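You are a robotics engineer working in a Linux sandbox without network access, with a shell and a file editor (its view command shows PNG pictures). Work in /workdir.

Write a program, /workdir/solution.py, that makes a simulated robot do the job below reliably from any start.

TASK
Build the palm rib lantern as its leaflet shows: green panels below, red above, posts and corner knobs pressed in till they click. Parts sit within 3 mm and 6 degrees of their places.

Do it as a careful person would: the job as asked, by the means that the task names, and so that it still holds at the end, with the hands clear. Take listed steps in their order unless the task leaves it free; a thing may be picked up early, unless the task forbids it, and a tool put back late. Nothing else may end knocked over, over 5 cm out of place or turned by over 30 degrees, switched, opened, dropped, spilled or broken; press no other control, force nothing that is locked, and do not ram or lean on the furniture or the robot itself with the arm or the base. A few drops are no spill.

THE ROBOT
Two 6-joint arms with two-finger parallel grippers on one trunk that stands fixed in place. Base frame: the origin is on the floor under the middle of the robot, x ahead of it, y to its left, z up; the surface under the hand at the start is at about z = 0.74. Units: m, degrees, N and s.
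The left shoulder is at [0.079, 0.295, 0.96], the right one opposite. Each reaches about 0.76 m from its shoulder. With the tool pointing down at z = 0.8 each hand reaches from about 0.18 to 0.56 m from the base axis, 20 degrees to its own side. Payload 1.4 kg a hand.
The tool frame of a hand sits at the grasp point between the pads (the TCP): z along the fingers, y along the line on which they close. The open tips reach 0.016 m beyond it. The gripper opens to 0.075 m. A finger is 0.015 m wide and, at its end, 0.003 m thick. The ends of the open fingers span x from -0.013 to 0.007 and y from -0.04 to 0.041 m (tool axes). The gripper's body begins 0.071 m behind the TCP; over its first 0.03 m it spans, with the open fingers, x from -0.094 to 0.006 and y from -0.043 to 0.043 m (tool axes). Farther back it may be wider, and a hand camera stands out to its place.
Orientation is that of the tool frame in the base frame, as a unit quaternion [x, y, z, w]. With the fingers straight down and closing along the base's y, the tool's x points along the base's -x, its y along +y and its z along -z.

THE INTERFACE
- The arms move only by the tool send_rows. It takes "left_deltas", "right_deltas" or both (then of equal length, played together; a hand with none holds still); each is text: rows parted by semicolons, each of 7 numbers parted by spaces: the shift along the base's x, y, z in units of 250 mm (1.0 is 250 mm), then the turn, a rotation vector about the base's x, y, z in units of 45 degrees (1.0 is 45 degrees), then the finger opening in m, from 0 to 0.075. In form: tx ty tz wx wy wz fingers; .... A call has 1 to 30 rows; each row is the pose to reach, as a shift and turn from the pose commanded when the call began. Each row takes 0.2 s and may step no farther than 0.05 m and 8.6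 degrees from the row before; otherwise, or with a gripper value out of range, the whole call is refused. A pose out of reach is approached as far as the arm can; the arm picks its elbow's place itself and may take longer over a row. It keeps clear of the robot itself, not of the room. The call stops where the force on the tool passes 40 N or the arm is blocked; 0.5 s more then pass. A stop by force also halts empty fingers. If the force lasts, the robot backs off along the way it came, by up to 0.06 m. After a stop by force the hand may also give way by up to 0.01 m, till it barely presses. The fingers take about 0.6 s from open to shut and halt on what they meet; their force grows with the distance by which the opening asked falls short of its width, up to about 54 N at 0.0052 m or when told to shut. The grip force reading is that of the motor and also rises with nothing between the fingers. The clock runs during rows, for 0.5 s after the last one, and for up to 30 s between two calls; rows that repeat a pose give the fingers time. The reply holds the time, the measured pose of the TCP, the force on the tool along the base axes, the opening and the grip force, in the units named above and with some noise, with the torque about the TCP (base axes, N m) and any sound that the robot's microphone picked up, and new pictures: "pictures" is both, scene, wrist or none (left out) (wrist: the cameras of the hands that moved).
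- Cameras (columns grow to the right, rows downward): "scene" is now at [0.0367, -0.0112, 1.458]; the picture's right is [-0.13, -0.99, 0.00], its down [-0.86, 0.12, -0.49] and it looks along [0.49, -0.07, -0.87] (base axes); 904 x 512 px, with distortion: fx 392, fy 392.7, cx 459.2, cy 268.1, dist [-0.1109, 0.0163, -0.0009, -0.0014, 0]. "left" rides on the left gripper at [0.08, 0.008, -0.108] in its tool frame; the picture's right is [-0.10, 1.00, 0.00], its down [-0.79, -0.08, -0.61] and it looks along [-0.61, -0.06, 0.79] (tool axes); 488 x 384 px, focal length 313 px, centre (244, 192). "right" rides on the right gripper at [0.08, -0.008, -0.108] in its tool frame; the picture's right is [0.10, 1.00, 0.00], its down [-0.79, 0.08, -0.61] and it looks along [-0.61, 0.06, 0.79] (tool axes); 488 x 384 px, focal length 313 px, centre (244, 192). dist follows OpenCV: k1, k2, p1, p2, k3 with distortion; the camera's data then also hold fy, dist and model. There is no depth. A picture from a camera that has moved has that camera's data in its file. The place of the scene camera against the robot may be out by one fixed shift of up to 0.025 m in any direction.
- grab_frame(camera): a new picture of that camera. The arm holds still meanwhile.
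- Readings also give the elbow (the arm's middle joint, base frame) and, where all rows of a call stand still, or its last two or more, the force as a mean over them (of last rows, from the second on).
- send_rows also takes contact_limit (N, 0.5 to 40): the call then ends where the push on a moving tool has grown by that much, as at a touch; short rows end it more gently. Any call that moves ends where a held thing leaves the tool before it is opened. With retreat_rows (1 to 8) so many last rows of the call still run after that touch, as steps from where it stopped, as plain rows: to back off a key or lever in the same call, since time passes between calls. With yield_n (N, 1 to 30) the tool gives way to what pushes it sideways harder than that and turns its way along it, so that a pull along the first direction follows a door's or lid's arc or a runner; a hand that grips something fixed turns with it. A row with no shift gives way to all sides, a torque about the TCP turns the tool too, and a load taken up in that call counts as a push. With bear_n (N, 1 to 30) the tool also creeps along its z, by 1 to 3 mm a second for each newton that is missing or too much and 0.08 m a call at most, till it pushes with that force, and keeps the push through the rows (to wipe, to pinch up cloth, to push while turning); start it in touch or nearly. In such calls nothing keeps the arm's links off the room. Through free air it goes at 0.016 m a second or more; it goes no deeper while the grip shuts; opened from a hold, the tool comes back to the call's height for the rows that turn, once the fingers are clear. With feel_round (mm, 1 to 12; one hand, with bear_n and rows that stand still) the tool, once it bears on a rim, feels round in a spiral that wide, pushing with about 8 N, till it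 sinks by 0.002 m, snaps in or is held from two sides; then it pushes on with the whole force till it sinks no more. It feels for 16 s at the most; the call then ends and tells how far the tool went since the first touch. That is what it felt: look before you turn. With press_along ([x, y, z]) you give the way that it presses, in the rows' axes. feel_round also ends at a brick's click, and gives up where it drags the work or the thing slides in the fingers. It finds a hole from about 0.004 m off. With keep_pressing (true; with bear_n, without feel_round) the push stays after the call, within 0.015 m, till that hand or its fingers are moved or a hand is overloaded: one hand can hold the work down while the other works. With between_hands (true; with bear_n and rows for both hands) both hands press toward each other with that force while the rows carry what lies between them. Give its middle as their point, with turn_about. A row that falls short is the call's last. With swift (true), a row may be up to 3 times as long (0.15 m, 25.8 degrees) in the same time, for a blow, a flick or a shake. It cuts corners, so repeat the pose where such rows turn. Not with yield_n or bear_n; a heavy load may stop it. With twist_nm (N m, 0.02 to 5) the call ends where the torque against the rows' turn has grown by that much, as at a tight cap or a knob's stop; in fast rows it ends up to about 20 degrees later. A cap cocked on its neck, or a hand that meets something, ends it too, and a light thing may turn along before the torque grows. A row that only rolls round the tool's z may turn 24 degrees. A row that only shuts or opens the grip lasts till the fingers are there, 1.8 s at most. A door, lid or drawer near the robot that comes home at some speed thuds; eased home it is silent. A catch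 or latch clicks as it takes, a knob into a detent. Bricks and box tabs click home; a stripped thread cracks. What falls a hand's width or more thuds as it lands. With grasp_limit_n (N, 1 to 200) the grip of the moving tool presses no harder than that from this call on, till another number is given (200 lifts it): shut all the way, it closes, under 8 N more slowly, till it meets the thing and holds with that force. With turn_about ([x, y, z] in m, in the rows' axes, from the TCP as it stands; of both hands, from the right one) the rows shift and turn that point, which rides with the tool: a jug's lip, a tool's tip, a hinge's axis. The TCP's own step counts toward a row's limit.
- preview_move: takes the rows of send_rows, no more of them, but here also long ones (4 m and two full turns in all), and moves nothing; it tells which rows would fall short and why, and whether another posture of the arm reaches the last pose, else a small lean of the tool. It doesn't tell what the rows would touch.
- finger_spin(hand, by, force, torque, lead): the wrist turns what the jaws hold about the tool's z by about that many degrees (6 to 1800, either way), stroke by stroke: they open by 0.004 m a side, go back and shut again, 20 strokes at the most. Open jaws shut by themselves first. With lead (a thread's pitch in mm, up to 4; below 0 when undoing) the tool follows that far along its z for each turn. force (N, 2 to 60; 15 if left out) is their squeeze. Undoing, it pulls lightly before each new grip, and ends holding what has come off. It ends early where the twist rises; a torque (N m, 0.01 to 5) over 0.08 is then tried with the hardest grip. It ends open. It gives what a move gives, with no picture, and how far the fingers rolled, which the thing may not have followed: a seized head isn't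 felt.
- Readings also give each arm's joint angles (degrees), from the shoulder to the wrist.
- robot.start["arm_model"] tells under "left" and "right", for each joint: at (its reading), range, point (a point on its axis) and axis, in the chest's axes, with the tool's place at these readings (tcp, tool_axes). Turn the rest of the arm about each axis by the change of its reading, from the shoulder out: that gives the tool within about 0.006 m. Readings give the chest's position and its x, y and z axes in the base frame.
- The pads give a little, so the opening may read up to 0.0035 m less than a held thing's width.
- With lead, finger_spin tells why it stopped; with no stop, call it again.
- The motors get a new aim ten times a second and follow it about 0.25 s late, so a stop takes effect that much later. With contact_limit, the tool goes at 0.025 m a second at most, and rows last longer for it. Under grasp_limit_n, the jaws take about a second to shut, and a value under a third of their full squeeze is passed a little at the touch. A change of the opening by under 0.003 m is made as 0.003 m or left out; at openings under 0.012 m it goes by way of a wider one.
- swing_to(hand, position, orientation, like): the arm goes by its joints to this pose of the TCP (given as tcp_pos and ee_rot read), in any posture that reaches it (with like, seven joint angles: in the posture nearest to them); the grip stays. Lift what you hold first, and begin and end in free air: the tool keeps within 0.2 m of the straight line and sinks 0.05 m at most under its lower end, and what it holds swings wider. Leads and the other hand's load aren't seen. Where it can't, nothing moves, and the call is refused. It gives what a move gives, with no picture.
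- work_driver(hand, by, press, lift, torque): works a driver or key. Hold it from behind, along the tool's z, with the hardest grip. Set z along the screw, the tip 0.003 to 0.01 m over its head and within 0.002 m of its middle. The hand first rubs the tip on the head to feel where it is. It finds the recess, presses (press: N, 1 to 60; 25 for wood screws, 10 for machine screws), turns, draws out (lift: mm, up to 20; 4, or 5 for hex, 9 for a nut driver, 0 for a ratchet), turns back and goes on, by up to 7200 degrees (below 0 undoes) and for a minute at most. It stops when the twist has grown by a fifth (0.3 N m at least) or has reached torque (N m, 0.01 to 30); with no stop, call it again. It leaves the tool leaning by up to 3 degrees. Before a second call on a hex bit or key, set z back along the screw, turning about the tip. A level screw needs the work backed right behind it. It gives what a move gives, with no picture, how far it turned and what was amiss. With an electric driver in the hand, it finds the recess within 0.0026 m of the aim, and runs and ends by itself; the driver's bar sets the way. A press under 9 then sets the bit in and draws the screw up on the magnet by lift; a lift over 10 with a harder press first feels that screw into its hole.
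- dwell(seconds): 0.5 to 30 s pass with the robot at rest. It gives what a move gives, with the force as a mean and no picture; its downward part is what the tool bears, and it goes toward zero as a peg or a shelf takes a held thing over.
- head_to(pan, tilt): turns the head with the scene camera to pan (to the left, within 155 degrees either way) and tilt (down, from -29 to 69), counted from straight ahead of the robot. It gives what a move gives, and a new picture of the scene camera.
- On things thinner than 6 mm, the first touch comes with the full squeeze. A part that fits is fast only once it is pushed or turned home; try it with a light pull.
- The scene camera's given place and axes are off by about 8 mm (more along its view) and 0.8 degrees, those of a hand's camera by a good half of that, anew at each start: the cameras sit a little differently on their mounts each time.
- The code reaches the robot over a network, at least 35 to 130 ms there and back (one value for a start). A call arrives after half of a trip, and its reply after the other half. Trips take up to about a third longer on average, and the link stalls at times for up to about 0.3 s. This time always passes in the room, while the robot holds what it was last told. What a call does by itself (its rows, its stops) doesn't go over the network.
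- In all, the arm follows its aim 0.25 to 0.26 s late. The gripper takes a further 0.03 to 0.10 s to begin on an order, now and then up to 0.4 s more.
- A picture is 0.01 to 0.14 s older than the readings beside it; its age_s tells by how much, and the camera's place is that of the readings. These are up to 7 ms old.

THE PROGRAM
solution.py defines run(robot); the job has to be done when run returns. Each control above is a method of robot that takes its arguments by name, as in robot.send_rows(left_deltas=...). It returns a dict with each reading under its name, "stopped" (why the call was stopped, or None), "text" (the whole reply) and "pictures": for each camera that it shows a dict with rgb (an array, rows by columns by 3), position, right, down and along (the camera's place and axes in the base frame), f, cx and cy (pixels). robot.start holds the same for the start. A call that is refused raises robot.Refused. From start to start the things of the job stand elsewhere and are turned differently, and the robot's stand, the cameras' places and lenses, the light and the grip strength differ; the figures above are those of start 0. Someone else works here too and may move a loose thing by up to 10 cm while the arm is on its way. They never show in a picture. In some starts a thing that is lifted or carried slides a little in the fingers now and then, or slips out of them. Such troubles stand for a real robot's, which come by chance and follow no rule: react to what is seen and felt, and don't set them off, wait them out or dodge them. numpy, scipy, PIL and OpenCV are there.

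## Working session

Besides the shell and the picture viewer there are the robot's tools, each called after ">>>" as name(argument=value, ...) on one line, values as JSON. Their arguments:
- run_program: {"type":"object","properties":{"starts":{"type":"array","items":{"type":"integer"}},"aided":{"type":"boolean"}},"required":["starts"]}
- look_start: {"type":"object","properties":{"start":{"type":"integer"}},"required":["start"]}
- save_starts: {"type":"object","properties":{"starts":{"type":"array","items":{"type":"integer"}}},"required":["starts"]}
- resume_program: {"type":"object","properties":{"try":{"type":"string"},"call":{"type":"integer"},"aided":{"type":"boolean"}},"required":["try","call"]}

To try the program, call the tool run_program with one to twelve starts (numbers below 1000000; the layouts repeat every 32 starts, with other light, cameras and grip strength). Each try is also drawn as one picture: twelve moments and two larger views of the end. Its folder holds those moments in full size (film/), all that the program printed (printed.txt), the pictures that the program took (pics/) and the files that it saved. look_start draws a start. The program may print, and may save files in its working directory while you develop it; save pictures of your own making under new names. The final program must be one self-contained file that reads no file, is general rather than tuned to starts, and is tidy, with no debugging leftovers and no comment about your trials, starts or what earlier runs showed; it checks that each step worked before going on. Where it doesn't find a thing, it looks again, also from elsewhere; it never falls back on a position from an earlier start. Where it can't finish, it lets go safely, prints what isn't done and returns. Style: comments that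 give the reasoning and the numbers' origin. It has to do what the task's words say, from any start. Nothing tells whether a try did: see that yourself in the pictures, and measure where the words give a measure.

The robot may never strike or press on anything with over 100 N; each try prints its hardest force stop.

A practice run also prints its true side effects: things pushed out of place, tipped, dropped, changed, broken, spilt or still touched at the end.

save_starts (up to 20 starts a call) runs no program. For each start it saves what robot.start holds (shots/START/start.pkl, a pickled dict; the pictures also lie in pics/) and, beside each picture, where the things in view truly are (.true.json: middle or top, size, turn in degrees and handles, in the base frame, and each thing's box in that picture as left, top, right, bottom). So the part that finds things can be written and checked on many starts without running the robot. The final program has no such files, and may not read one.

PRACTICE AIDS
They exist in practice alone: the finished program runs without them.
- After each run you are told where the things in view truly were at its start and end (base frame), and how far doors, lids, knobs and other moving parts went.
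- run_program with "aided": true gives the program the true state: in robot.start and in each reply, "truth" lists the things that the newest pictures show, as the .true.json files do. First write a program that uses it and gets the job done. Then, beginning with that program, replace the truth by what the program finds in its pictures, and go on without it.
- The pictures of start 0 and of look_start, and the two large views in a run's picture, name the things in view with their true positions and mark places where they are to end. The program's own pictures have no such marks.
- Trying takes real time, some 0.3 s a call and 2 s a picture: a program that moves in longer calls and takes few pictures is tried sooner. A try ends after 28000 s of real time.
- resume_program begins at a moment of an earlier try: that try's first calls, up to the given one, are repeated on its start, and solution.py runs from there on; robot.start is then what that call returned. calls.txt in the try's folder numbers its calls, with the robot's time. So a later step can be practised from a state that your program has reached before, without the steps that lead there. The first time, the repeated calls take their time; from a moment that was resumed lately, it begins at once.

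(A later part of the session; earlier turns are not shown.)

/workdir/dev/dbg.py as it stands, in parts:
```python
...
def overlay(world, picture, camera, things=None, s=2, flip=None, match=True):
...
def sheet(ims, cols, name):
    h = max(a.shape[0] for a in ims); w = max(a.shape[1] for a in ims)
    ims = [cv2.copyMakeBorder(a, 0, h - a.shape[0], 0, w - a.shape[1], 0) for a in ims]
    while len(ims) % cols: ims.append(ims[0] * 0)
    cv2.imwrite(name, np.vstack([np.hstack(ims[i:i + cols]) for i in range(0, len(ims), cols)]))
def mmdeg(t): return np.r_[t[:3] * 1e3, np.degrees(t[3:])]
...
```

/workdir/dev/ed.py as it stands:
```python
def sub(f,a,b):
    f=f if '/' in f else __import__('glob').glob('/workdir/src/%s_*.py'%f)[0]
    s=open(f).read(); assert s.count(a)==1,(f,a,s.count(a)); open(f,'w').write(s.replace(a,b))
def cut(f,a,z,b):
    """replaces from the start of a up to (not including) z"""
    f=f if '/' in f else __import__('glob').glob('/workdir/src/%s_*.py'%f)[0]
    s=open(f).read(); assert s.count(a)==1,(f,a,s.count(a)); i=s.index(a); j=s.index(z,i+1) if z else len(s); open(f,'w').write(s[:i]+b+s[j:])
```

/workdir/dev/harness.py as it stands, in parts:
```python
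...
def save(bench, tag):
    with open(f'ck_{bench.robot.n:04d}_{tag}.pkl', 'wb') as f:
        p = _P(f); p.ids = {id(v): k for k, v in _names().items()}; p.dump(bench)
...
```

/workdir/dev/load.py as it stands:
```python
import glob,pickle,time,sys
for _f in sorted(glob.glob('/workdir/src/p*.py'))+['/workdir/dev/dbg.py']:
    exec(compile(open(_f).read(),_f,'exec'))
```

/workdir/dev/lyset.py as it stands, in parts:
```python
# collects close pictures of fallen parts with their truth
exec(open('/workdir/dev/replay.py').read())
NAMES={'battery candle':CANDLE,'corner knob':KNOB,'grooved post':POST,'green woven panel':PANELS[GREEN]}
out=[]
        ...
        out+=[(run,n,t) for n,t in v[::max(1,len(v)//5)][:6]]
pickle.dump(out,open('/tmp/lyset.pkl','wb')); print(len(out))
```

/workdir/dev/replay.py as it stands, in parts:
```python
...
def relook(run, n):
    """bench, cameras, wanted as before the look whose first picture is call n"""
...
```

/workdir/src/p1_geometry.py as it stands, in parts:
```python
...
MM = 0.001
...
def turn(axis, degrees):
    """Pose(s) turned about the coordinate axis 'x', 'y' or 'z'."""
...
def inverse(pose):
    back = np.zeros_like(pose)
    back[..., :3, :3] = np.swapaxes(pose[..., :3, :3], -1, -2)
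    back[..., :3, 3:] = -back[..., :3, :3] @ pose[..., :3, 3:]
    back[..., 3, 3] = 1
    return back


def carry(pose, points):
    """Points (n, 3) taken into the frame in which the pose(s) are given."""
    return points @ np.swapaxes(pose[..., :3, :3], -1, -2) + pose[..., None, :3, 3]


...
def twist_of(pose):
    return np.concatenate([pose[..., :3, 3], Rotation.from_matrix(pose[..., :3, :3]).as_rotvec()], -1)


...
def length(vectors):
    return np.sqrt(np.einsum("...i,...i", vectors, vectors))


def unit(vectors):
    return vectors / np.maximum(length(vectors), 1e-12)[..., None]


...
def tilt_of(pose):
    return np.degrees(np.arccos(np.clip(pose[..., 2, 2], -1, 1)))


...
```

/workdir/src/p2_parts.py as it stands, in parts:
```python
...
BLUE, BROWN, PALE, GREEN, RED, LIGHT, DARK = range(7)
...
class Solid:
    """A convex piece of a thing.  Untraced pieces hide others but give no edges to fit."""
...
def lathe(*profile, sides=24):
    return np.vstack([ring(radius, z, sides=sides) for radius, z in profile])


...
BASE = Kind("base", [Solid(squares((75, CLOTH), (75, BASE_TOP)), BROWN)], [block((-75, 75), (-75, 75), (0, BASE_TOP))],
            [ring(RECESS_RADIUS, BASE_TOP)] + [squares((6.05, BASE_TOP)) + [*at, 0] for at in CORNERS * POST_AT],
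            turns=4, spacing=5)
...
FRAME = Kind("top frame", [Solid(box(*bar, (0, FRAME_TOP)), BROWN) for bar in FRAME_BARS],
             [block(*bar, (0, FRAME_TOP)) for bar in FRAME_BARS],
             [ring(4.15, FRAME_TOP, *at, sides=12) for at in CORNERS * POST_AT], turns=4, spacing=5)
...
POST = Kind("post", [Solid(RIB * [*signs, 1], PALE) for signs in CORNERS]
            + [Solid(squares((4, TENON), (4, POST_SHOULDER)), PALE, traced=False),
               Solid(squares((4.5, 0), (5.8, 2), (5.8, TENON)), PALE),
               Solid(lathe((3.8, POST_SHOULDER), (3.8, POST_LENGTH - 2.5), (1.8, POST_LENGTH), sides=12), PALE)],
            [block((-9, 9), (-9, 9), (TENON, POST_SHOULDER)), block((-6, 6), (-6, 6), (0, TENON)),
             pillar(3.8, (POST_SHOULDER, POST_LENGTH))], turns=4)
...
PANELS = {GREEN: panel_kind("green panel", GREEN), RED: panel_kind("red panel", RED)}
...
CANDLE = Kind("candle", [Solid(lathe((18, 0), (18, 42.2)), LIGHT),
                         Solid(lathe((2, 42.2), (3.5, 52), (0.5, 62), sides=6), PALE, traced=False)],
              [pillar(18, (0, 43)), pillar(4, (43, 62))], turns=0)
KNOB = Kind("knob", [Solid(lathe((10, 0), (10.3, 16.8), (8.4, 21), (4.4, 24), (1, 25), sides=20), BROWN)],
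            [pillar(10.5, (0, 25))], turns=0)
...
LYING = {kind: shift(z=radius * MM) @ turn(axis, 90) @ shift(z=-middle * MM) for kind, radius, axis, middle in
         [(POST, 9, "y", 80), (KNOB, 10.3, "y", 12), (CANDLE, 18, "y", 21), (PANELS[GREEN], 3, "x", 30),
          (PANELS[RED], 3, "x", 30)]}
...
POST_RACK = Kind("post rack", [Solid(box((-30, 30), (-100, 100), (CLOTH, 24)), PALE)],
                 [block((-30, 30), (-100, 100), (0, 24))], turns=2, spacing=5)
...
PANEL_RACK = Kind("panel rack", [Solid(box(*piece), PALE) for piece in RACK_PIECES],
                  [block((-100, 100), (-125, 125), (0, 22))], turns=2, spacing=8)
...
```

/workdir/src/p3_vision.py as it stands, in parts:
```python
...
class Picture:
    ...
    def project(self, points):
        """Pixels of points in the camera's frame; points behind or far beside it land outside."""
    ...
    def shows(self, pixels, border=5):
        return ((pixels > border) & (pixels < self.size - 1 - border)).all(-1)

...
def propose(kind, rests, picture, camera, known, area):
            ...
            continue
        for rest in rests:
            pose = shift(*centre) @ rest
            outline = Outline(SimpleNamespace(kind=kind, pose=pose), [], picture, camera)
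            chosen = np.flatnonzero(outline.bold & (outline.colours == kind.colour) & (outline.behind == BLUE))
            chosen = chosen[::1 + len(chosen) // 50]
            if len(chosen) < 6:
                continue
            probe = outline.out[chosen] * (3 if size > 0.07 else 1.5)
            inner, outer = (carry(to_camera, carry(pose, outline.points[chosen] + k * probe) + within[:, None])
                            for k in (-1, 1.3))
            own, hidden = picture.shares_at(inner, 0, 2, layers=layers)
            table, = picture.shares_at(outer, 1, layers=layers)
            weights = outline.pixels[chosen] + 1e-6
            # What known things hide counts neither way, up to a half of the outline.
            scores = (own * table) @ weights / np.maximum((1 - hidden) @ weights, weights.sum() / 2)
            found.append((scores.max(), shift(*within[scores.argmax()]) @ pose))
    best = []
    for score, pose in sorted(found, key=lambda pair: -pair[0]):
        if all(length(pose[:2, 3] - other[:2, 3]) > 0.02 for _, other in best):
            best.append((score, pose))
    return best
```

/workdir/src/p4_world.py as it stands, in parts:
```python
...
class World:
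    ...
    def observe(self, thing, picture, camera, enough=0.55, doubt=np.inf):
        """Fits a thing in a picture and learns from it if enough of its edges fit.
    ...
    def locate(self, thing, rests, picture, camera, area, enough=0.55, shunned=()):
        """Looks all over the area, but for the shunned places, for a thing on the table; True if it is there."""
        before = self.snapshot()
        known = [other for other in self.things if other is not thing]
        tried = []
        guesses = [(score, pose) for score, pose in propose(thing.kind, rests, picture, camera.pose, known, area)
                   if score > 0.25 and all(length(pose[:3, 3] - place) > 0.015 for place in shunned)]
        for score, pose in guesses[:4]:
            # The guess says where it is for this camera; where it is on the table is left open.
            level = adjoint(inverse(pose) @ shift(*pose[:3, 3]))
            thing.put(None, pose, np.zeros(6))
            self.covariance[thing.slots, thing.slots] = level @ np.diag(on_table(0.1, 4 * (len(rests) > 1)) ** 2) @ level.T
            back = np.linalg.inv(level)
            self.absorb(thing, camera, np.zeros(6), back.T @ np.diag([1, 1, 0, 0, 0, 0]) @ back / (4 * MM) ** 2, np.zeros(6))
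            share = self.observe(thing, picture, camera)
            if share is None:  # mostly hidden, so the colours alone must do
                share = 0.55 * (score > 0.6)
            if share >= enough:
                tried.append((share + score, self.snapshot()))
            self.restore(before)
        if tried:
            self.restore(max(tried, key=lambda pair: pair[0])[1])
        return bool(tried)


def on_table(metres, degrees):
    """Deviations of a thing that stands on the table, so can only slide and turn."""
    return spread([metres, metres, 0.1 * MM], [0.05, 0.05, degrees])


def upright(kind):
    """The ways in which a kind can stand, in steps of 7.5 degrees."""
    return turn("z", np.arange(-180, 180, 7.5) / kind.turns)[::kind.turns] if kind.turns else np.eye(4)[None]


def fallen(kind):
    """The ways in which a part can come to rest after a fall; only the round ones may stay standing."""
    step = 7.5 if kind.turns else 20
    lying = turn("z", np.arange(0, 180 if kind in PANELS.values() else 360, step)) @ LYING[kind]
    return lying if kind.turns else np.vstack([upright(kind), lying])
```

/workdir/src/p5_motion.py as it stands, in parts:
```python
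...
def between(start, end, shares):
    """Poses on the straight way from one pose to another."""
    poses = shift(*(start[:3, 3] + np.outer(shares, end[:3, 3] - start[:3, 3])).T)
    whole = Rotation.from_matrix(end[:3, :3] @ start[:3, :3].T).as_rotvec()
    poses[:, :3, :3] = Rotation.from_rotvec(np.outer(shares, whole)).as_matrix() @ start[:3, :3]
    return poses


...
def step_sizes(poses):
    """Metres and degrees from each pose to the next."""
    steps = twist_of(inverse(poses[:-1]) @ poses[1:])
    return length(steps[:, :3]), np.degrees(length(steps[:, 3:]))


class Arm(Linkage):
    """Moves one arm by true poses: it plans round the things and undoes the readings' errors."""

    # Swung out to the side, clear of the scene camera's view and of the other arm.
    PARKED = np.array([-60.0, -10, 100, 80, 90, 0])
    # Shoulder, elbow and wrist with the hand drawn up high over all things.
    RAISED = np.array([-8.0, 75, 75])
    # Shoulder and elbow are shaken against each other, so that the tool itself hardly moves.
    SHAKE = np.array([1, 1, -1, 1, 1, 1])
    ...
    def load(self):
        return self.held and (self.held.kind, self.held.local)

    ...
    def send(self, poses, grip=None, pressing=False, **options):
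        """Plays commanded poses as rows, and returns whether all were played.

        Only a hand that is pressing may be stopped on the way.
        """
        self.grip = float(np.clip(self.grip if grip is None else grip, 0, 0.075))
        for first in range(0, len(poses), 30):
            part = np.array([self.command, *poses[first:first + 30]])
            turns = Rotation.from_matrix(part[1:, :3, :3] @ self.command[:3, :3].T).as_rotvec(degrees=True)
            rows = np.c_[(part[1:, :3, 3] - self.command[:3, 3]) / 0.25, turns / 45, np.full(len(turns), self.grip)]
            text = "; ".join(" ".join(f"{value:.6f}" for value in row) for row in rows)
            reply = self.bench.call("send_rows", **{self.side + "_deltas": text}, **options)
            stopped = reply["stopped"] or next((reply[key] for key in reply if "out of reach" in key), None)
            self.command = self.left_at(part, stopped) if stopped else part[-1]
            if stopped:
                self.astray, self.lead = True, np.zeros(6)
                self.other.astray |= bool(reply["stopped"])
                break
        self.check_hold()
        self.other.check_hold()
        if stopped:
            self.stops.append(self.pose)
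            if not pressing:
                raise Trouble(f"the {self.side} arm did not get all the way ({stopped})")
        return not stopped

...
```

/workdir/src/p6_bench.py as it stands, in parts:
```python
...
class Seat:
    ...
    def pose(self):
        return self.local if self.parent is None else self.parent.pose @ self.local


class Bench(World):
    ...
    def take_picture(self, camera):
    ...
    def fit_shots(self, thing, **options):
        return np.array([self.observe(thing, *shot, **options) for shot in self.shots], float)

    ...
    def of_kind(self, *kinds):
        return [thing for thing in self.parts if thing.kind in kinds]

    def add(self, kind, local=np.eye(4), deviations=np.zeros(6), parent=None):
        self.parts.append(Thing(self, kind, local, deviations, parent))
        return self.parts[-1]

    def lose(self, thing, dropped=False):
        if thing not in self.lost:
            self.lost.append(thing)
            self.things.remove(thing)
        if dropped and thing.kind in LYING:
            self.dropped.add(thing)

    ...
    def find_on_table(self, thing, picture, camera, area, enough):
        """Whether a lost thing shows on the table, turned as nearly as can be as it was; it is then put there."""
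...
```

```bash
cd /workdir; export OMP_NUM_THREADS=1 OPENBLAS_NUM_THREADS=1; cat > dev/lytest.py <<'E'
exec(open('/workdir/dev/replay.py').read())
NAMES={'battery candle':(CANDLE,31),'corner knob':(KNOB,12.5),'grooved post':(POST,80),'green woven panel':(PANELS[GREEN],30)}
S=pickle.load(open('/tmp/lyset.pkl','rb')); ims=[]
for run,n,t in S:
    if sys.argv[1] not in t['name'] or t['centre'][2]<.7 or t['tilt']>100 or (t['centre'][2]>.76 and t['tilt']>80): continue
    kind,mid=NAMES[t['name']]; c=np.array(t['centre'])
    b,cams,w=relook(run,n)
    if isinstance(cams[0].arm.held,Thing) and cams[0].arm.held.kind is kind: continue
    for p in b.of_kind(kind):
        if p not in b.lost and p.parent is None and length(p.pose[:3,3]-c)<.1: b.lose(p)
    part=b.add(kind); b.lose(part,dropped=True)
    pic=b.take_picture(cams[0]); b.shots=[(pic,cams[0])]
    for s in b.of_kind(BASE,FRAME,POST_RACK,PANEL_RACK):
        if s in b.things: b.fit_shots(s,enough=.8,doubt=4)
    uv=pic.project(carry(inverse(cams[0].pose),c[None]))[0]
    if not pic.shows(uv,25): continue
    t0=time.time(); ok=next((e for e in (.85,.55) if b.find_on_table(part,pic,cams[0],c[:2,None]+[-.12,.12],e)),0)
    if ok:
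        m=carry(part.pose,np.array([[0,0,mid*MM]]))[0]; sh=b.observe(part,pic,cams[0],enough=2)
        print(run[4:],n,'tilt',t['tilt'],'|',ok,'err %4.1f'%(length(m-c)/MM),'tilt %3d'%tilt_of(part.pose),'head %4d'%np.degrees(np.arctan2(part.pose[1,2],part.pose[0,2])),'share',sh and round(sh,2),'%.1fs'%(time.time()-t0))
    else: print(run[4:],n,'tilt',t['tilt'],'| none')
    im=overlay(b,pic,cams[0],things=[part] if ok else b.arms[0].fingers[:1],s=2,flip=False); r=110 if kind in(CANDLE,KNOB) else 220
    im=cv2.copyMakeBorder(im,r,r,r,r,0)[int(2*uv[1]):int(2*uv[1])+2*r,int(2*uv[0]):int(2*uv[0])+2*r]; im=cv2.resize(im,(200,200),interpolation=cv2.INTER_AREA)
    cv2.putText(im,'%s %d'%(run[9:],n),(2,12),0,.45,(255,255,255)); ims.append(im)
sheet(ims,8,'/tmp/m_%s.png'%sys.argv[1])
E
(python3 dev/lytest.py candle > /tmp/a.txt 2>&1 &  python3 dev/lytest.py knob > /tmp/b.txt 2>&1; wait); cat /tmp/a.txt /tmp/b.txt
```

```text
start0 139 tilt 90 | 0.85 err  2.9 tilt  89 head  149 share 0.85 0.9s
start0 141 tilt 90 | 0.85 err  3.2 tilt  89 head  150 share 0.97 0.7s
start0 143 tilt 90 | 0.85 err  2.6 tilt  90 head  150 share 0.96 0.8s
start0 145 tilt 90 | 0.85 err 18.2 tilt  90 head  -29 share 0.93 0.6s
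start0 156 tilt 90 | 0.85 err  1.7 tilt  90 head   88 share 0.96 0.7s
start0 160 tilt 90 | 0.85 err 22.4 tilt  90 head  -91 share 0.95 1.0s
start0 162 tilt 90 | 0.85 err 22.7 tilt  90 head  -91 share 0.96 1.0s
start0 164 tilt 90 | 0.85 err  4.5 tilt  89 head   88 share 0.84 0.9s
start1 180 tilt 90 | 0.55 err  5.2 tilt  90 head  150 share 0.81 1.3s
start1 182 tilt 90 | 0.85 err  5.8 tilt  90 head  154 share 0.98 0.5s
start1 184 tilt 90 | 0.85 err  5.5 tilt  90 head  154 share 0.98 0.6s
start1 186 tilt 90 | 0.85 err  4.8 tilt  90 head  154 share 1.0 0.6s
start1 200 tilt 90 | 0.85 err  4.6 tilt  89 head  179 share 0.98 0.6s
start1 204 tilt 90 | 0.85 err 19.1 tilt  90 head    0 share 0.94 0.8s
start1 206 tilt 90 | 0.55 err  4.0 tilt  90 head -179 share 0.74 1.5s
start1 208 tilt 90 | none
start13 205 tilt 90 | 0.85 err 18.7 tilt  90 head  175 share 0.88 0.6s
start3 166 tilt 90 | 0.85 err  6.2 tilt  89 head  164 share 0.96 0.6s
start3 168 tilt 90 | 0.85 err  6.0 tilt  89 head  164 share 0.96 0.8s
start3 178 tilt 90 | 0.85 err  6.5 tilt  89 head  164 share 0.9 0.7s
start3 180 tilt 90 | 0.85 err  6.2 tilt  89 head  164 share 0.91 0.8s
start3 182 tilt 90 | 0.85 err 13.7 tilt  90 head  -15 share 0.89 0.7s
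start3 197 tilt 90 | 0.85 err  7.4 tilt  89 head  179 share 0.96 0.4s
start3 201 tilt 90 | 0.85 err 14.8 tilt  90 head    0 share 0.94 0.8s
start3 203 tilt 90 | 0.85 err 15.2 tilt  89 head    0 share 0.85 0.9s
start3 205 tilt 90 | none
start7 108 tilt 90 | 0.85 err 17.3 tilt  89 head -152 share 0.78 0.6s
start7 110 tilt 90 | 0.85 err  1.6 tilt  89 head   24 share 0.89 0.6s
start7 112 tilt 90 | none
start7 114 tilt 90 | none
start7 128 tilt 90 | none
start7 522 tilt 90 | 0.85 err 20.7 tilt  89 head -138 share 1.0 0.4s
start9 154 tilt 90 | 0.55 err  2.7 tilt  89 head  164 share 0.8 1.4s
start9 156 tilt 90 | 0.85 err  2.6 tilt  90 head  164 share 0.97 0.6s
start9 158 tilt 90 | 0.85 err  2.4 tilt  90 head  164 share 0.97 0.5s
start9 160 tilt 90 | none
start9 171 tilt 90 | 0.85 err  2.9 tilt  90 head  -44 share 0.92 0.6s
start9 175 tilt 90 | 0.85 err 17.8 tilt  89 head  134 share 0.98 0.7s
start9 177 tilt 90 | 0.85 err 17.5 tilt  89 head  134 share 0.98 0.7s
start9 179 tilt 90 | 0.85 err 17.2 tilt  89 head  134 share 0.96 0.7s
start9 190 tilt 90 | 0.85 err 18.6 tilt  89 head  179 share 0.98 0.5s
start9 194 tilt 90 | 0.85 err  5.0 tilt  90 head    0 share 0.97 0.8s
start9 196 tilt 90 | 0.85 err 12.6 tilt  89 head -179 share 0.89 0.8s
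start9 200 tilt 90 | none
start9 282 tilt 90 | 0.85 err 17.6 tilt  89 head   78 share 1.0 0.7s
start9 893 tilt 90 | 0.55 err 28.4 tilt  90 head   79 share 0.59 2.0s
start1 614 tilt 90 | 0.55 err  5.8 tilt  89 head  -19 share 0.62 0.4s
start1 616 tilt 90 | none
start1 618 tilt 90 | 0.85 err  4.4 tilt  90 head  166 share 0.94 0.2s
start1 620 tilt 88 | none
start1 633 tilt 88 | 0.85 err  3.5 tilt  89 head -175 share 0.91 0.2s
start1 638 tilt 88 | 0.85 err  9.3 tilt  90 head   -7 share 0.87 0.3s
start1 640 tilt 88 | 0.55 err 97.5 tilt  90 head  179 share 0.79 1.0s
start1 642 tilt 88 | 0.55 err  4.6 tilt  90 head -142 share 0.52 1.3s
start13 654 tilt 90 | none
start13 658 tilt 90 | 0.85 err 17.0 tilt  90 head  108 share 0.93 0.5s
start13 660 tilt 90 | 0.85 err 17.0 tilt  90 head  108 share 0.99 0.5s
start13 662 tilt 90 | none
start13 670 tilt 90 | 0.85 err 16.4 tilt  89 head  -74 share 0.97 0.5s
start13 672 tilt 90 | 0.85 err 16.9 tilt  89 head  110 share 0.96 0.6s
start7 591 tilt 90 | 0.85 err 25.1 tilt  89 head -164 share 0.97 0.3s
start7 595 tilt 90 | 0.55 err 20.1 tilt  89 head   41 share 0.64 0.6s
start7 597 tilt 90 | 0.55 err 19.7 tilt  89 head   34 share 0.63 0.6s
start7 599 tilt 90 | none
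start9 1294 tilt 88 | 0.55 err  1.4 tilt  89 head   52 share 0.92 1.1s
start9 1297 tilt 88 | 0.85 err  6.9 tilt  90 head -138 share 1.0 0.4s
start9 1301 tilt 88 | 0.85 err  8.1 tilt  90 head -131 share 0.87 0.4s
start9 1303 tilt 88 | 0.55 err  8.7 tilt  90 head -156 share 0.62 1.0s
start9 1682 tilt 88 | none
```

View /tmp/m_knob.png

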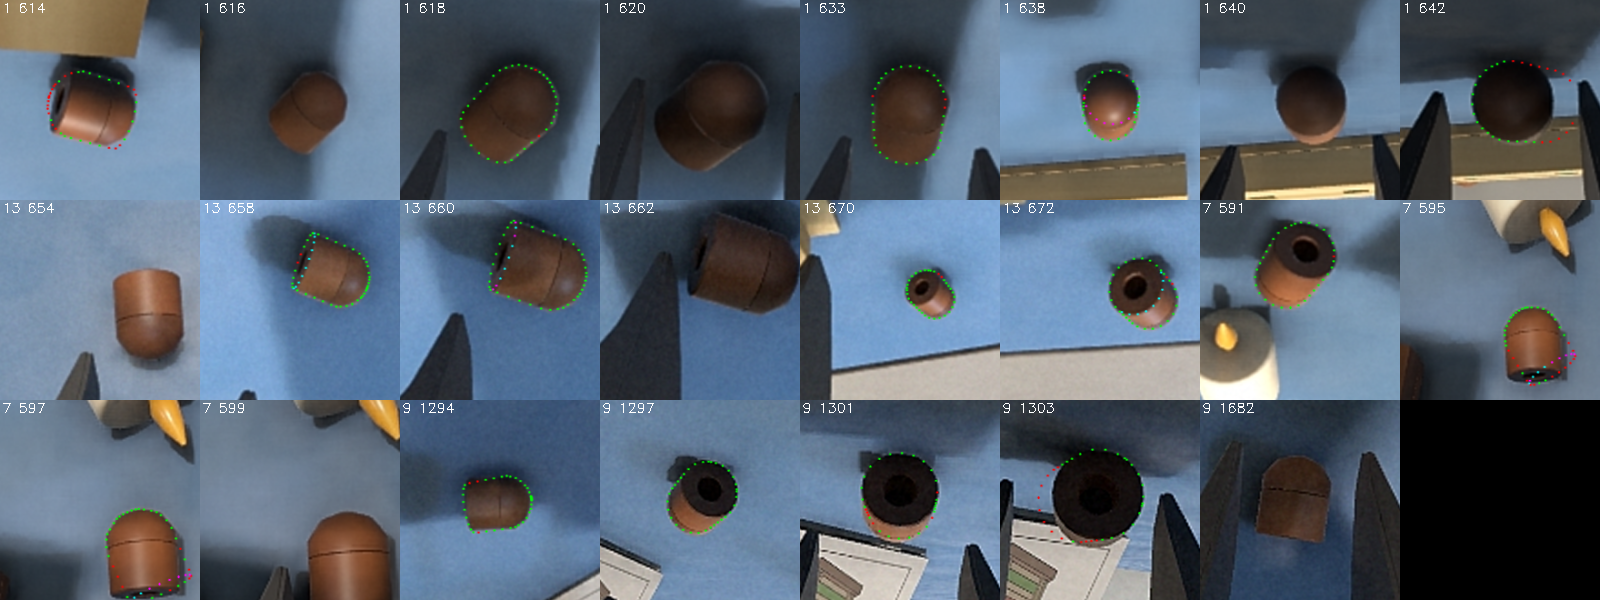

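```bash
cd /workdir; sed -n 262,270p runs/038_start7/dev.txt | cut -c1-200; grep -n -B3 'steps farther' runs/038_start13/dev.txt | cut -c1-200 | head -12; grep -c 'steps farther' runs/03[0-7]*/dev.txt | grep -v ':0'; grep -n -B6 -A1 'too far out' runs/038*/dev.txt | cut -c1-220 | head -24
```

```text
     lower #685 to 8.0 push 0.0 PECK [-0.   -1.65] -> [ 0.31 -2.94 16.56  0.77 -0.3  -0.21] F [5.8, 4.4, 5.4] op 19.8 gf 55.7
     lower #686 to 8.0 push 0.0 PECK [0.   1.65] -> [-1.73  0.05 17.02  0.52 -0.3   0.05] F [2.9, 3.1, 5.3] op 19.8 gf 55.9
     lower #687 to 8.0 push 0.0 PECK [-1.43 -0.82] -> [-0.78 -3.42 16.65  0.6  -0.17 -0.1 ] F [5.4, 6.0, 6.3] op 19.8 gf 56.2
     lower #688 to 8.0 push 0.0 PECK [ 1.43 -0.82] -> [ 0.52 -1.85 16.8   0.22 -0.45 -0.27] F [1.1, 0.6, 4.1] op 19.8 gf 56.1
The knob hangs 17 mm over its seat.
  look #690 right left | knob [0.69, 0.3, 0.9, 0.86, 0.72, None, 0.81, 0.61, 0.77, 0.29, 0.72, 0.38, 0.0, 0.77, 0.23, None, 0.7, 0.32, 0.83, None, 0.85, 0.45, 0.5, None, 0.87, 0.59, 0.79, 0.15, 0.21, 
  look #697 right left | knob [0.69, 0.71, 0.8, 0.85, 0.8, 0.69, 0.61, 0.69, 0.79, 0.69, 0.23, None, 0.18, None, None, None, 0.69, 0.71, 0.85, 0.69, 0.79, 0.87, 0.69, 0.53, 0.69, 0.7, 0.14, None, 0.09
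Trouble: row 1 steps farther than a row can; nothing moved.
== #705 t=2055 real=2062 wait=1806 cpu=175 knob right cost 1.1 pitch 11 drop 6 from 406,28 to 406,28
419-     lower #939 to 8.0 push 0.0 PECK [ 1.43 -0.82] -> [ 1.49  2.77 16.79  0.37 -1.33  0.38] F [0.8, 0.7, 2.8] op 18.2 gf 53.2
420-The knob hangs 17 mm over its seat.
421-  look #941 left right | knob [0.81, 0.62, 0.97, 0.66, 0.97, 0.74, None, 0.81, None, 0.77, None, 0.73, None, 0.32, None, 0.32, 0.78, 0.69, 1.0, 0.67, 0.98, 0.67, None, 0.77, None, 0.8, None, 0.71,
422:Trouble: row 1 steps farther than a row can; nothing moved.
runs/030_start26/dev.txt:6
```

```bash
cd /workdir; export OMP_NUM_THREADS=1 OPENBLAS_NUM_THREADS=1; cp -r src /tmp/src_038; cat > /tmp/e.py <<'E'
exec(open('/workdir/dev/ed.py').read())
sub('p5','''class Arm(Linkage):''','''def in_rows(start, poses):
    """The poses, with more put in wherever a step is longer than a row may be (50 mm, 8.6 degrees)."""
    way = np.array([start, *poses])
    metres, degrees = step_sizes(way)
    counts = np.maximum(metres / 0.049, degrees / 8.5).astype(int) + 1
    return np.vstack([between(a, b, np.arange(1, count + 1) / count) for a, b, count in zip(way, poses, counts)])


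class Arm(Linkage):''')
sub('p5','''        for first in range(0, len(poses), 30):''','''        poses = in_rows(self.command, poses)
        for first in range(0, len(poses), 30):''')
sub('p3','''            probe = outline.out[chosen] * (3 if size > 0.07 else 1.5)
''','''            # From close by, the probes must still span the 4 mm between the places that are tried.
            probe = unit(outline.out[chosen]) * np.maximum(length(outline.out[chosen]) * (3 if size > 0.07 else 1.5), 2 * MM)[:, None]
''')
sub('p3','''        if all(length(pose[:2, 3] - other[:2, 3]) > 0.02 for _, other in best):''','''        if all(length(pose[:2, 3] - other[:2, 3]) > 0.02 or pose[:3, 2] @ other[:3, 2] < 0.9 for _, other in best):''')
sub('p4','''        for score, pose in guesses[:4]:''','''        lies = tilt_of(rests).max() > 45
        for score, pose in guesses[:12 if lies else 4]:''')
sub('p4','''on_table(0.1, 4 * (len(rests) > 1))''','''on_table(0.1, 4 * (len(rests) > 1) + 4 * lies)''')
cut('p4','def fallen(kind):',None,'''def fallen(kind):
    """The ways in which a part can come to rest after a fall; only a post cannot stay standing."""
    step = 7.5 if kind.turns else 20
    lying = turn("z", np.arange(0, 180 if kind in PANELS.values() else 360, step)) @ LYING[kind]
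    return lying if kind is POST else np.vstack([upright(kind), lying])
''')
E
python3 /tmp/e.py; cat dev/load.py; (python3 dev/lytest.py candle > /tmp/a.txt 2>&1 &  python3 dev/lytest.py knob > /tmp/b.txt 2>&1; wait); grep -c none /tmp/a.txt; cat /tmp/b.txt
```

```text
import glob,pickle,time,sys
for _f in sorted(glob.glob('/workdir/src/p*.py'))+['/workdir/dev/dbg.py']:
    exec(compile(open(_f).read(),_f,'exec'))
1
start1 614 tilt 90 | 0.55 err  5.0 tilt  90 head  162 share 0.84 1.3s
start1 616 tilt 90 | 0.85 err  4.5 tilt  89 head  163 share 1.0 0.7s
start1 618 tilt 90 | 0.85 err  4.4 tilt  90 head  168 share 0.93 0.7s
start1 620 tilt 88 | 0.85 err  4.8 tilt  89 head  168 share 0.94 0.6s
start1 633 tilt 88 | 0.85 err  3.7 tilt  89 head  179 share 1.0 0.7s
start1 638 tilt 88 | 0.85 err  3.6 tilt  89 head  177 share 0.96 0.7s
start1 640 tilt 88 | 0.85 err  3.7 tilt  90 head  179 share 0.82 0.9s
start1 642 tilt 88 | 0.55 err  4.2 tilt  90 head -179 share 0.68 2.2s
start13 654 tilt 90 | 0.85 err 16.2 tilt  89 head  108 share 1.0 0.7s
start13 658 tilt 90 | 0.85 err 17.2 tilt  90 head  110 share 0.96 0.9s
start13 660 tilt 90 | 0.85 err 17.3 tilt  90 head  110 share 0.91 0.8s
start13 662 tilt 90 | 0.85 err 17.3 tilt  90 head  110 share 0.91 0.8s
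start13 670 tilt 90 | 0.85 err 17.4 tilt  90 head  110 share 1.0 0.9s
start13 672 tilt 90 | 0.85 err 17.1 tilt  89 head  111 share 0.96 1.1s
start7 591 tilt 90 | 0.85 err 25.2 tilt  89 head -165 share 0.98 0.7s
start7 595 tilt 90 | 0.85 err 19.8 tilt  90 head   14 share 0.98 0.7s
start7 597 tilt 90 | 0.85 err 19.7 tilt  90 head   15 share 1.0 0.7s
start7 599 tilt 90 | 0.85 err 19.9 tilt  90 head   14 share 0.96 0.8s
start9 1294 tilt 88 | 0.85 err  1.4 tilt  89 head   43 share 1.0 1.0s
start9 1297 tilt 88 | 0.85 err  1.1 tilt  89 head   42 share 0.96 0.9s
start9 1301 tilt 88 | 0.85 err  2.1 tilt  89 head   42 share 0.92 0.9s
start9 1303 tilt 88 | 0.85 err  5.0 tilt  89 head   42 share 0.99 0.9s
start9 1682 tilt 88 | 0.85 err  2.7 tilt  89 head -137 share 0.96 0.6s
```

View /tmp/m_candle.png

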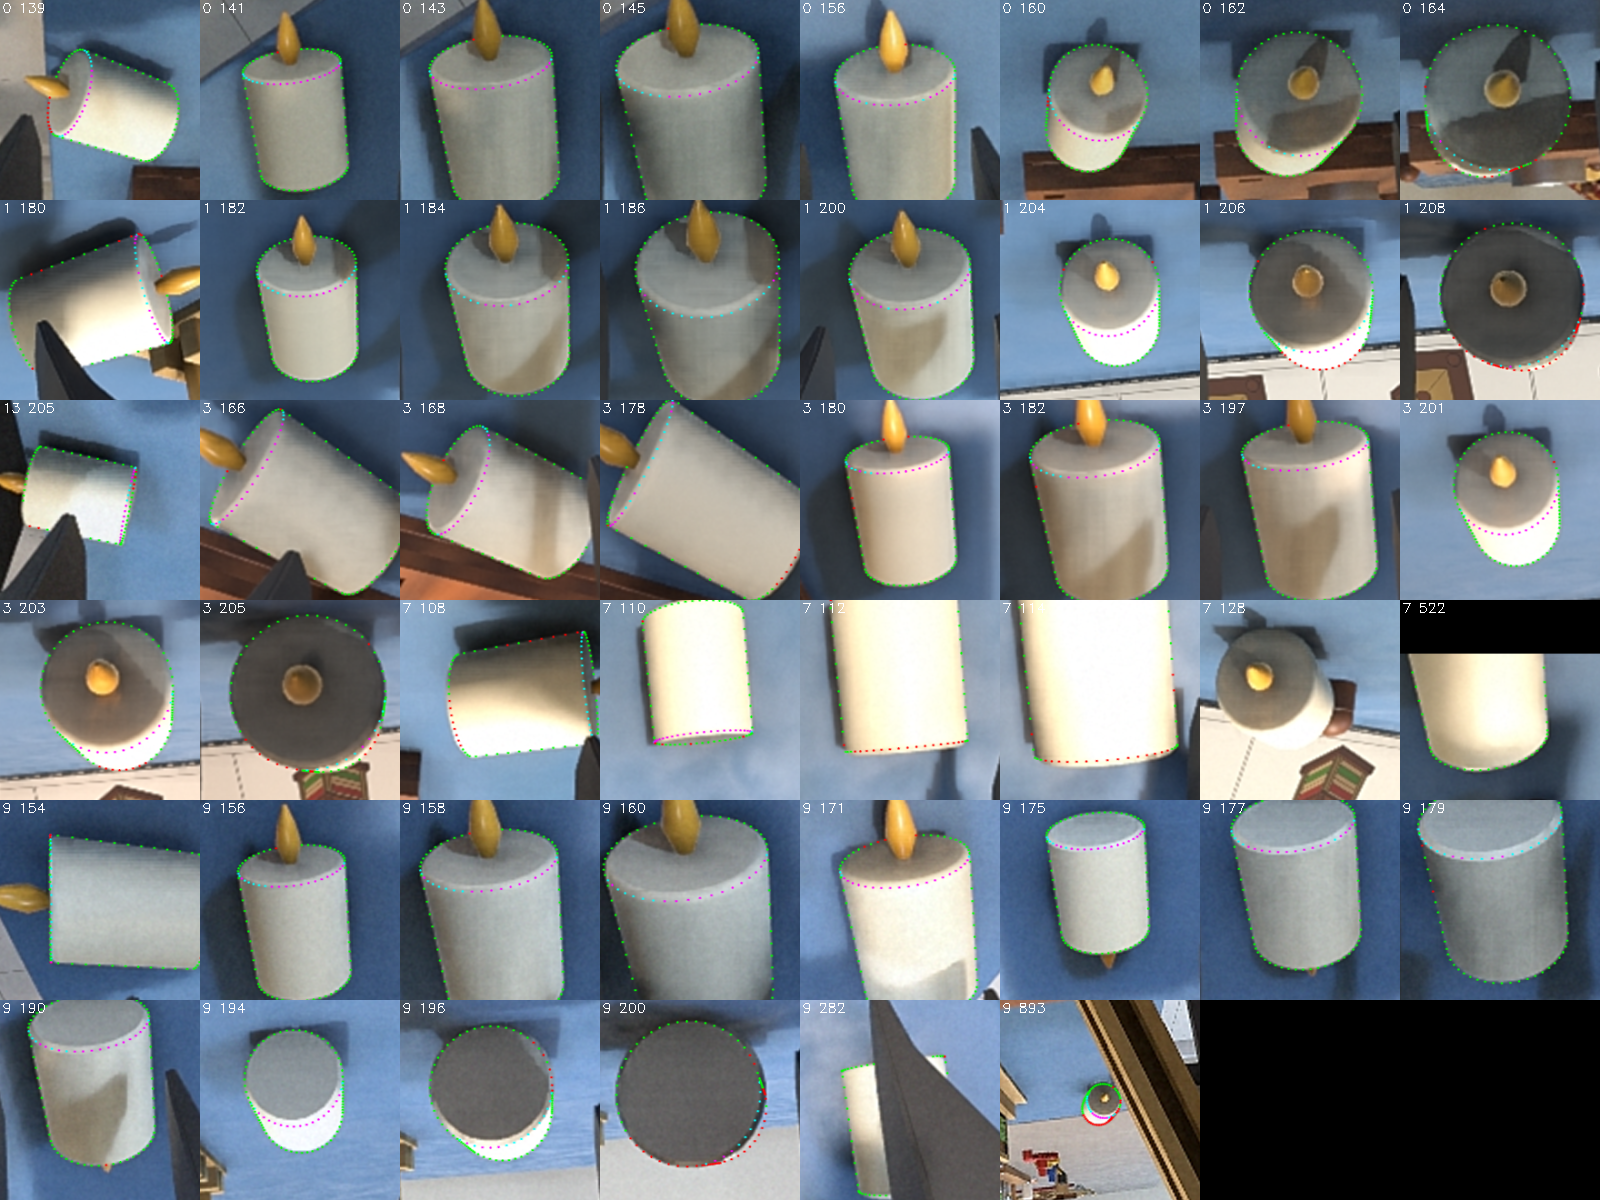

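```bash
cd /workdir; export OMP_NUM_THREADS=1 OPENBLAS_NUM_THREADS=1; cat > dev/cmpkind.py <<'E'
# shares of the wanted things of one kind in the normal looks of a batch
exec(open('/workdir/dev/replay.py').read())
import re
res=[]; ims=[]
for d in sorted(glob.glob('/workdir/runs/%s_*'%sys.argv[1]))[:int(sys.argv[3])]:
    run=os.path.basename(d); out=[]
    for n in re.findall(r'look #(\d+) [a-z ]+(?:\|.*)?\| %s \['%sys.argv[2], open(d+'/dev.txt').read()):
        b,cams,w=relook(run,int(n)); t=[x for x in w if x.kind.name==sys.argv[2]][0]
        b.shots=[(b.take_picture(c),c) for c in cams]
        for s in b.of_kind(BASE,FRAME,POST_RACK,PANEL_RACK):
            if s in b.things: b.fit_shots(s,enough=.8,doubt=4)
        sh=b.fit_shots(t); out.append(np.nanmean(sh)); res.append(np.r_[np.nanmean(sh),mmdeg(twist_of(inverse(cams[0].pose)@t.pose))])
    print(run,np.round(out,2))
np.save(sys.argv[4],res)
E
python3 dev/cmpkind.py 036 candle 8 /tmp/r0.npy 2>/dev/null; cat > /tmp/e.py <<'E'
exec(open('/workdir/dev/ed.py').read())
sub('p2','Solid(lathe((2, 42.2), (3.5, 52), (0.5, 62), sides=6), PALE, traced=False)]','Solid(lathe((2.6, 42.2), (3.9, 48), (3.4, 53), (0.7, 61.5), sides=12), PALE)]')
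E
python3 /tmp/e.py; (python3 dev/lytest.py candle > /tmp/a.txt 2>&1 & python3 dev/cmpkind.py 036 candle 8 /tmp/r1.npy 2>/dev/null; wait); cut -c1-80 /tmp/a.txt | awk '{printf "%s %s h%s e%s s%s; ", $1,$2,$12,$8,$14} END{print ""}'; python3 -c "
import numpy as np; np.set_printoptions(precision=2,suppress=True); d=np.load('/tmp/r1.npy')-np.load('/tmp/r0.npy'); print(np.nanmean(d,0),np.nanstd(d,0),np.nanmax(abs(d),0))"
```

```text
036_start12 [0.99 0.94 0.97 0.98 1.   1.   1.   0.97 0.96 0.97 1.  ]
036_start16 [0.   1.   0.99 0.99 0.97 0.99 1.   0.99 0.99 0.8  0.84 0.8 ]
036_start26 [1.    nan  nan 0.87 0.96 0.97]
036_start33 [0.99 0.99 0.86 0.86 0.9  0.9 ]
036_start39 [1.   0.99 0.96 0.92 0.92 0.95]
036_start4 [1.   1.   0.96 0.93 0.89 0.94]
036_start41 [1.   0.95 0.96 0.97 0.97 0.97]
036_start42 [1.   0.97 1.   0.95 0.97 0.97]
036_start12 [0.92 0.87 0.87 0.92 0.94 0.97 0.93 0.91 0.94 0.93 0.96]
036_start16 [0.   0.98 0.96 0.97 0.95 0.97 0.98 0.98 0.95 0.82 0.83 0.81]
036_start26 [0.96  nan  nan 0.87 0.93 0.92]
036_start33 [0.98 0.94 0.83 0.87 0.86 0.86]
036_start39 [0.99 0.99 0.97 0.91 0.93 0.95]
036_start4 [0.99 0.93 0.86 0.95 0.87 0.95]
036_start41 [0.97 0.92 0.94 0.95 0.93 0.94]
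036_start42 [1.   0.96 0.96 0.93 0.96 0.96]
start0 139 h150 e3.1 s0.9; start0 141 h150 e3.0 s0.95; start0 143 h150 e2.7 s0.96; start0 145 h150 e2.7 s0.96; start0 156 h88 e1.7 s0.98; start0 160 h-91 e22.6 s0.95; start0 162 h-91 e22.9 s0.96; start0 164 h88 e4.4 s0.89; start1 180 h155 e5.6 s0.88; start1 182 h154 e5.7 s0.96; start1 184 h154 e5.4 s0.96; start1 186 h154 e5.0 s0.99; start1 200 h179 e4.7 s0.95; start1 204 h-179 e4.1 s0.94; start1 206 h0 e19.4 s0.74; start1 208 h-179 e3.7 s0.61; start13 205 h175 e18.7 s0.87; start3 166 h164 e6.2 s0.93; start3 168 h164 e6.0 s0.95; start3 178 h164 e6.5 s0.9; start3 180 h164 e6.3 s0.95; start3 182 h164 e6.1 s0.94; start3 197 h179 e7.4 s0.93; start3 201 h0 e14.9 s0.94; start3 203 h0 e15.8 s0.85; start3 205 h0 e16.8 s0.77; start7 108 h-155 e18.7 s0.77; start7 110 h-155 e17.9 s0.93; start7 112 h-155 e18.0 s0.8; start7 114 h-155 e18.8 s0.77; start7 128 h e s; start7 522 h-139 e21.5 s1.0; start9 154 h164 e3.0 s0.8; start9 156 h164 e2.7 s0.92; start9 158 h164 e2.5 s0.97; start9 160 h164 e2.4 s0.91; start9 171 h-44 e2.8 s0.92; start9 175 h-45 e1.9 s0.98; start9 177 h-45 e2.3 s0.98; start9 179 h-45 e2.6 s0.96; start9 190 h0 e1.4 s0.98; start9 194 h0 e5.0 s0.97; start9 196 h0 e7.6 s0.94; start9 200 h5 e8.5 s0.58; start9 282 h78 e17.6 s1.0; start9 893 h79 e28.5 s0.57; 
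[-0.03 -0.   -0.   -0.01 -0.01  0.02 -0.01] [0.03 0.03 0.01 0.06 0.13 0.12 0.09] [0.11 0.07 0.04 0.21 0.83 0.69 0.28]
```

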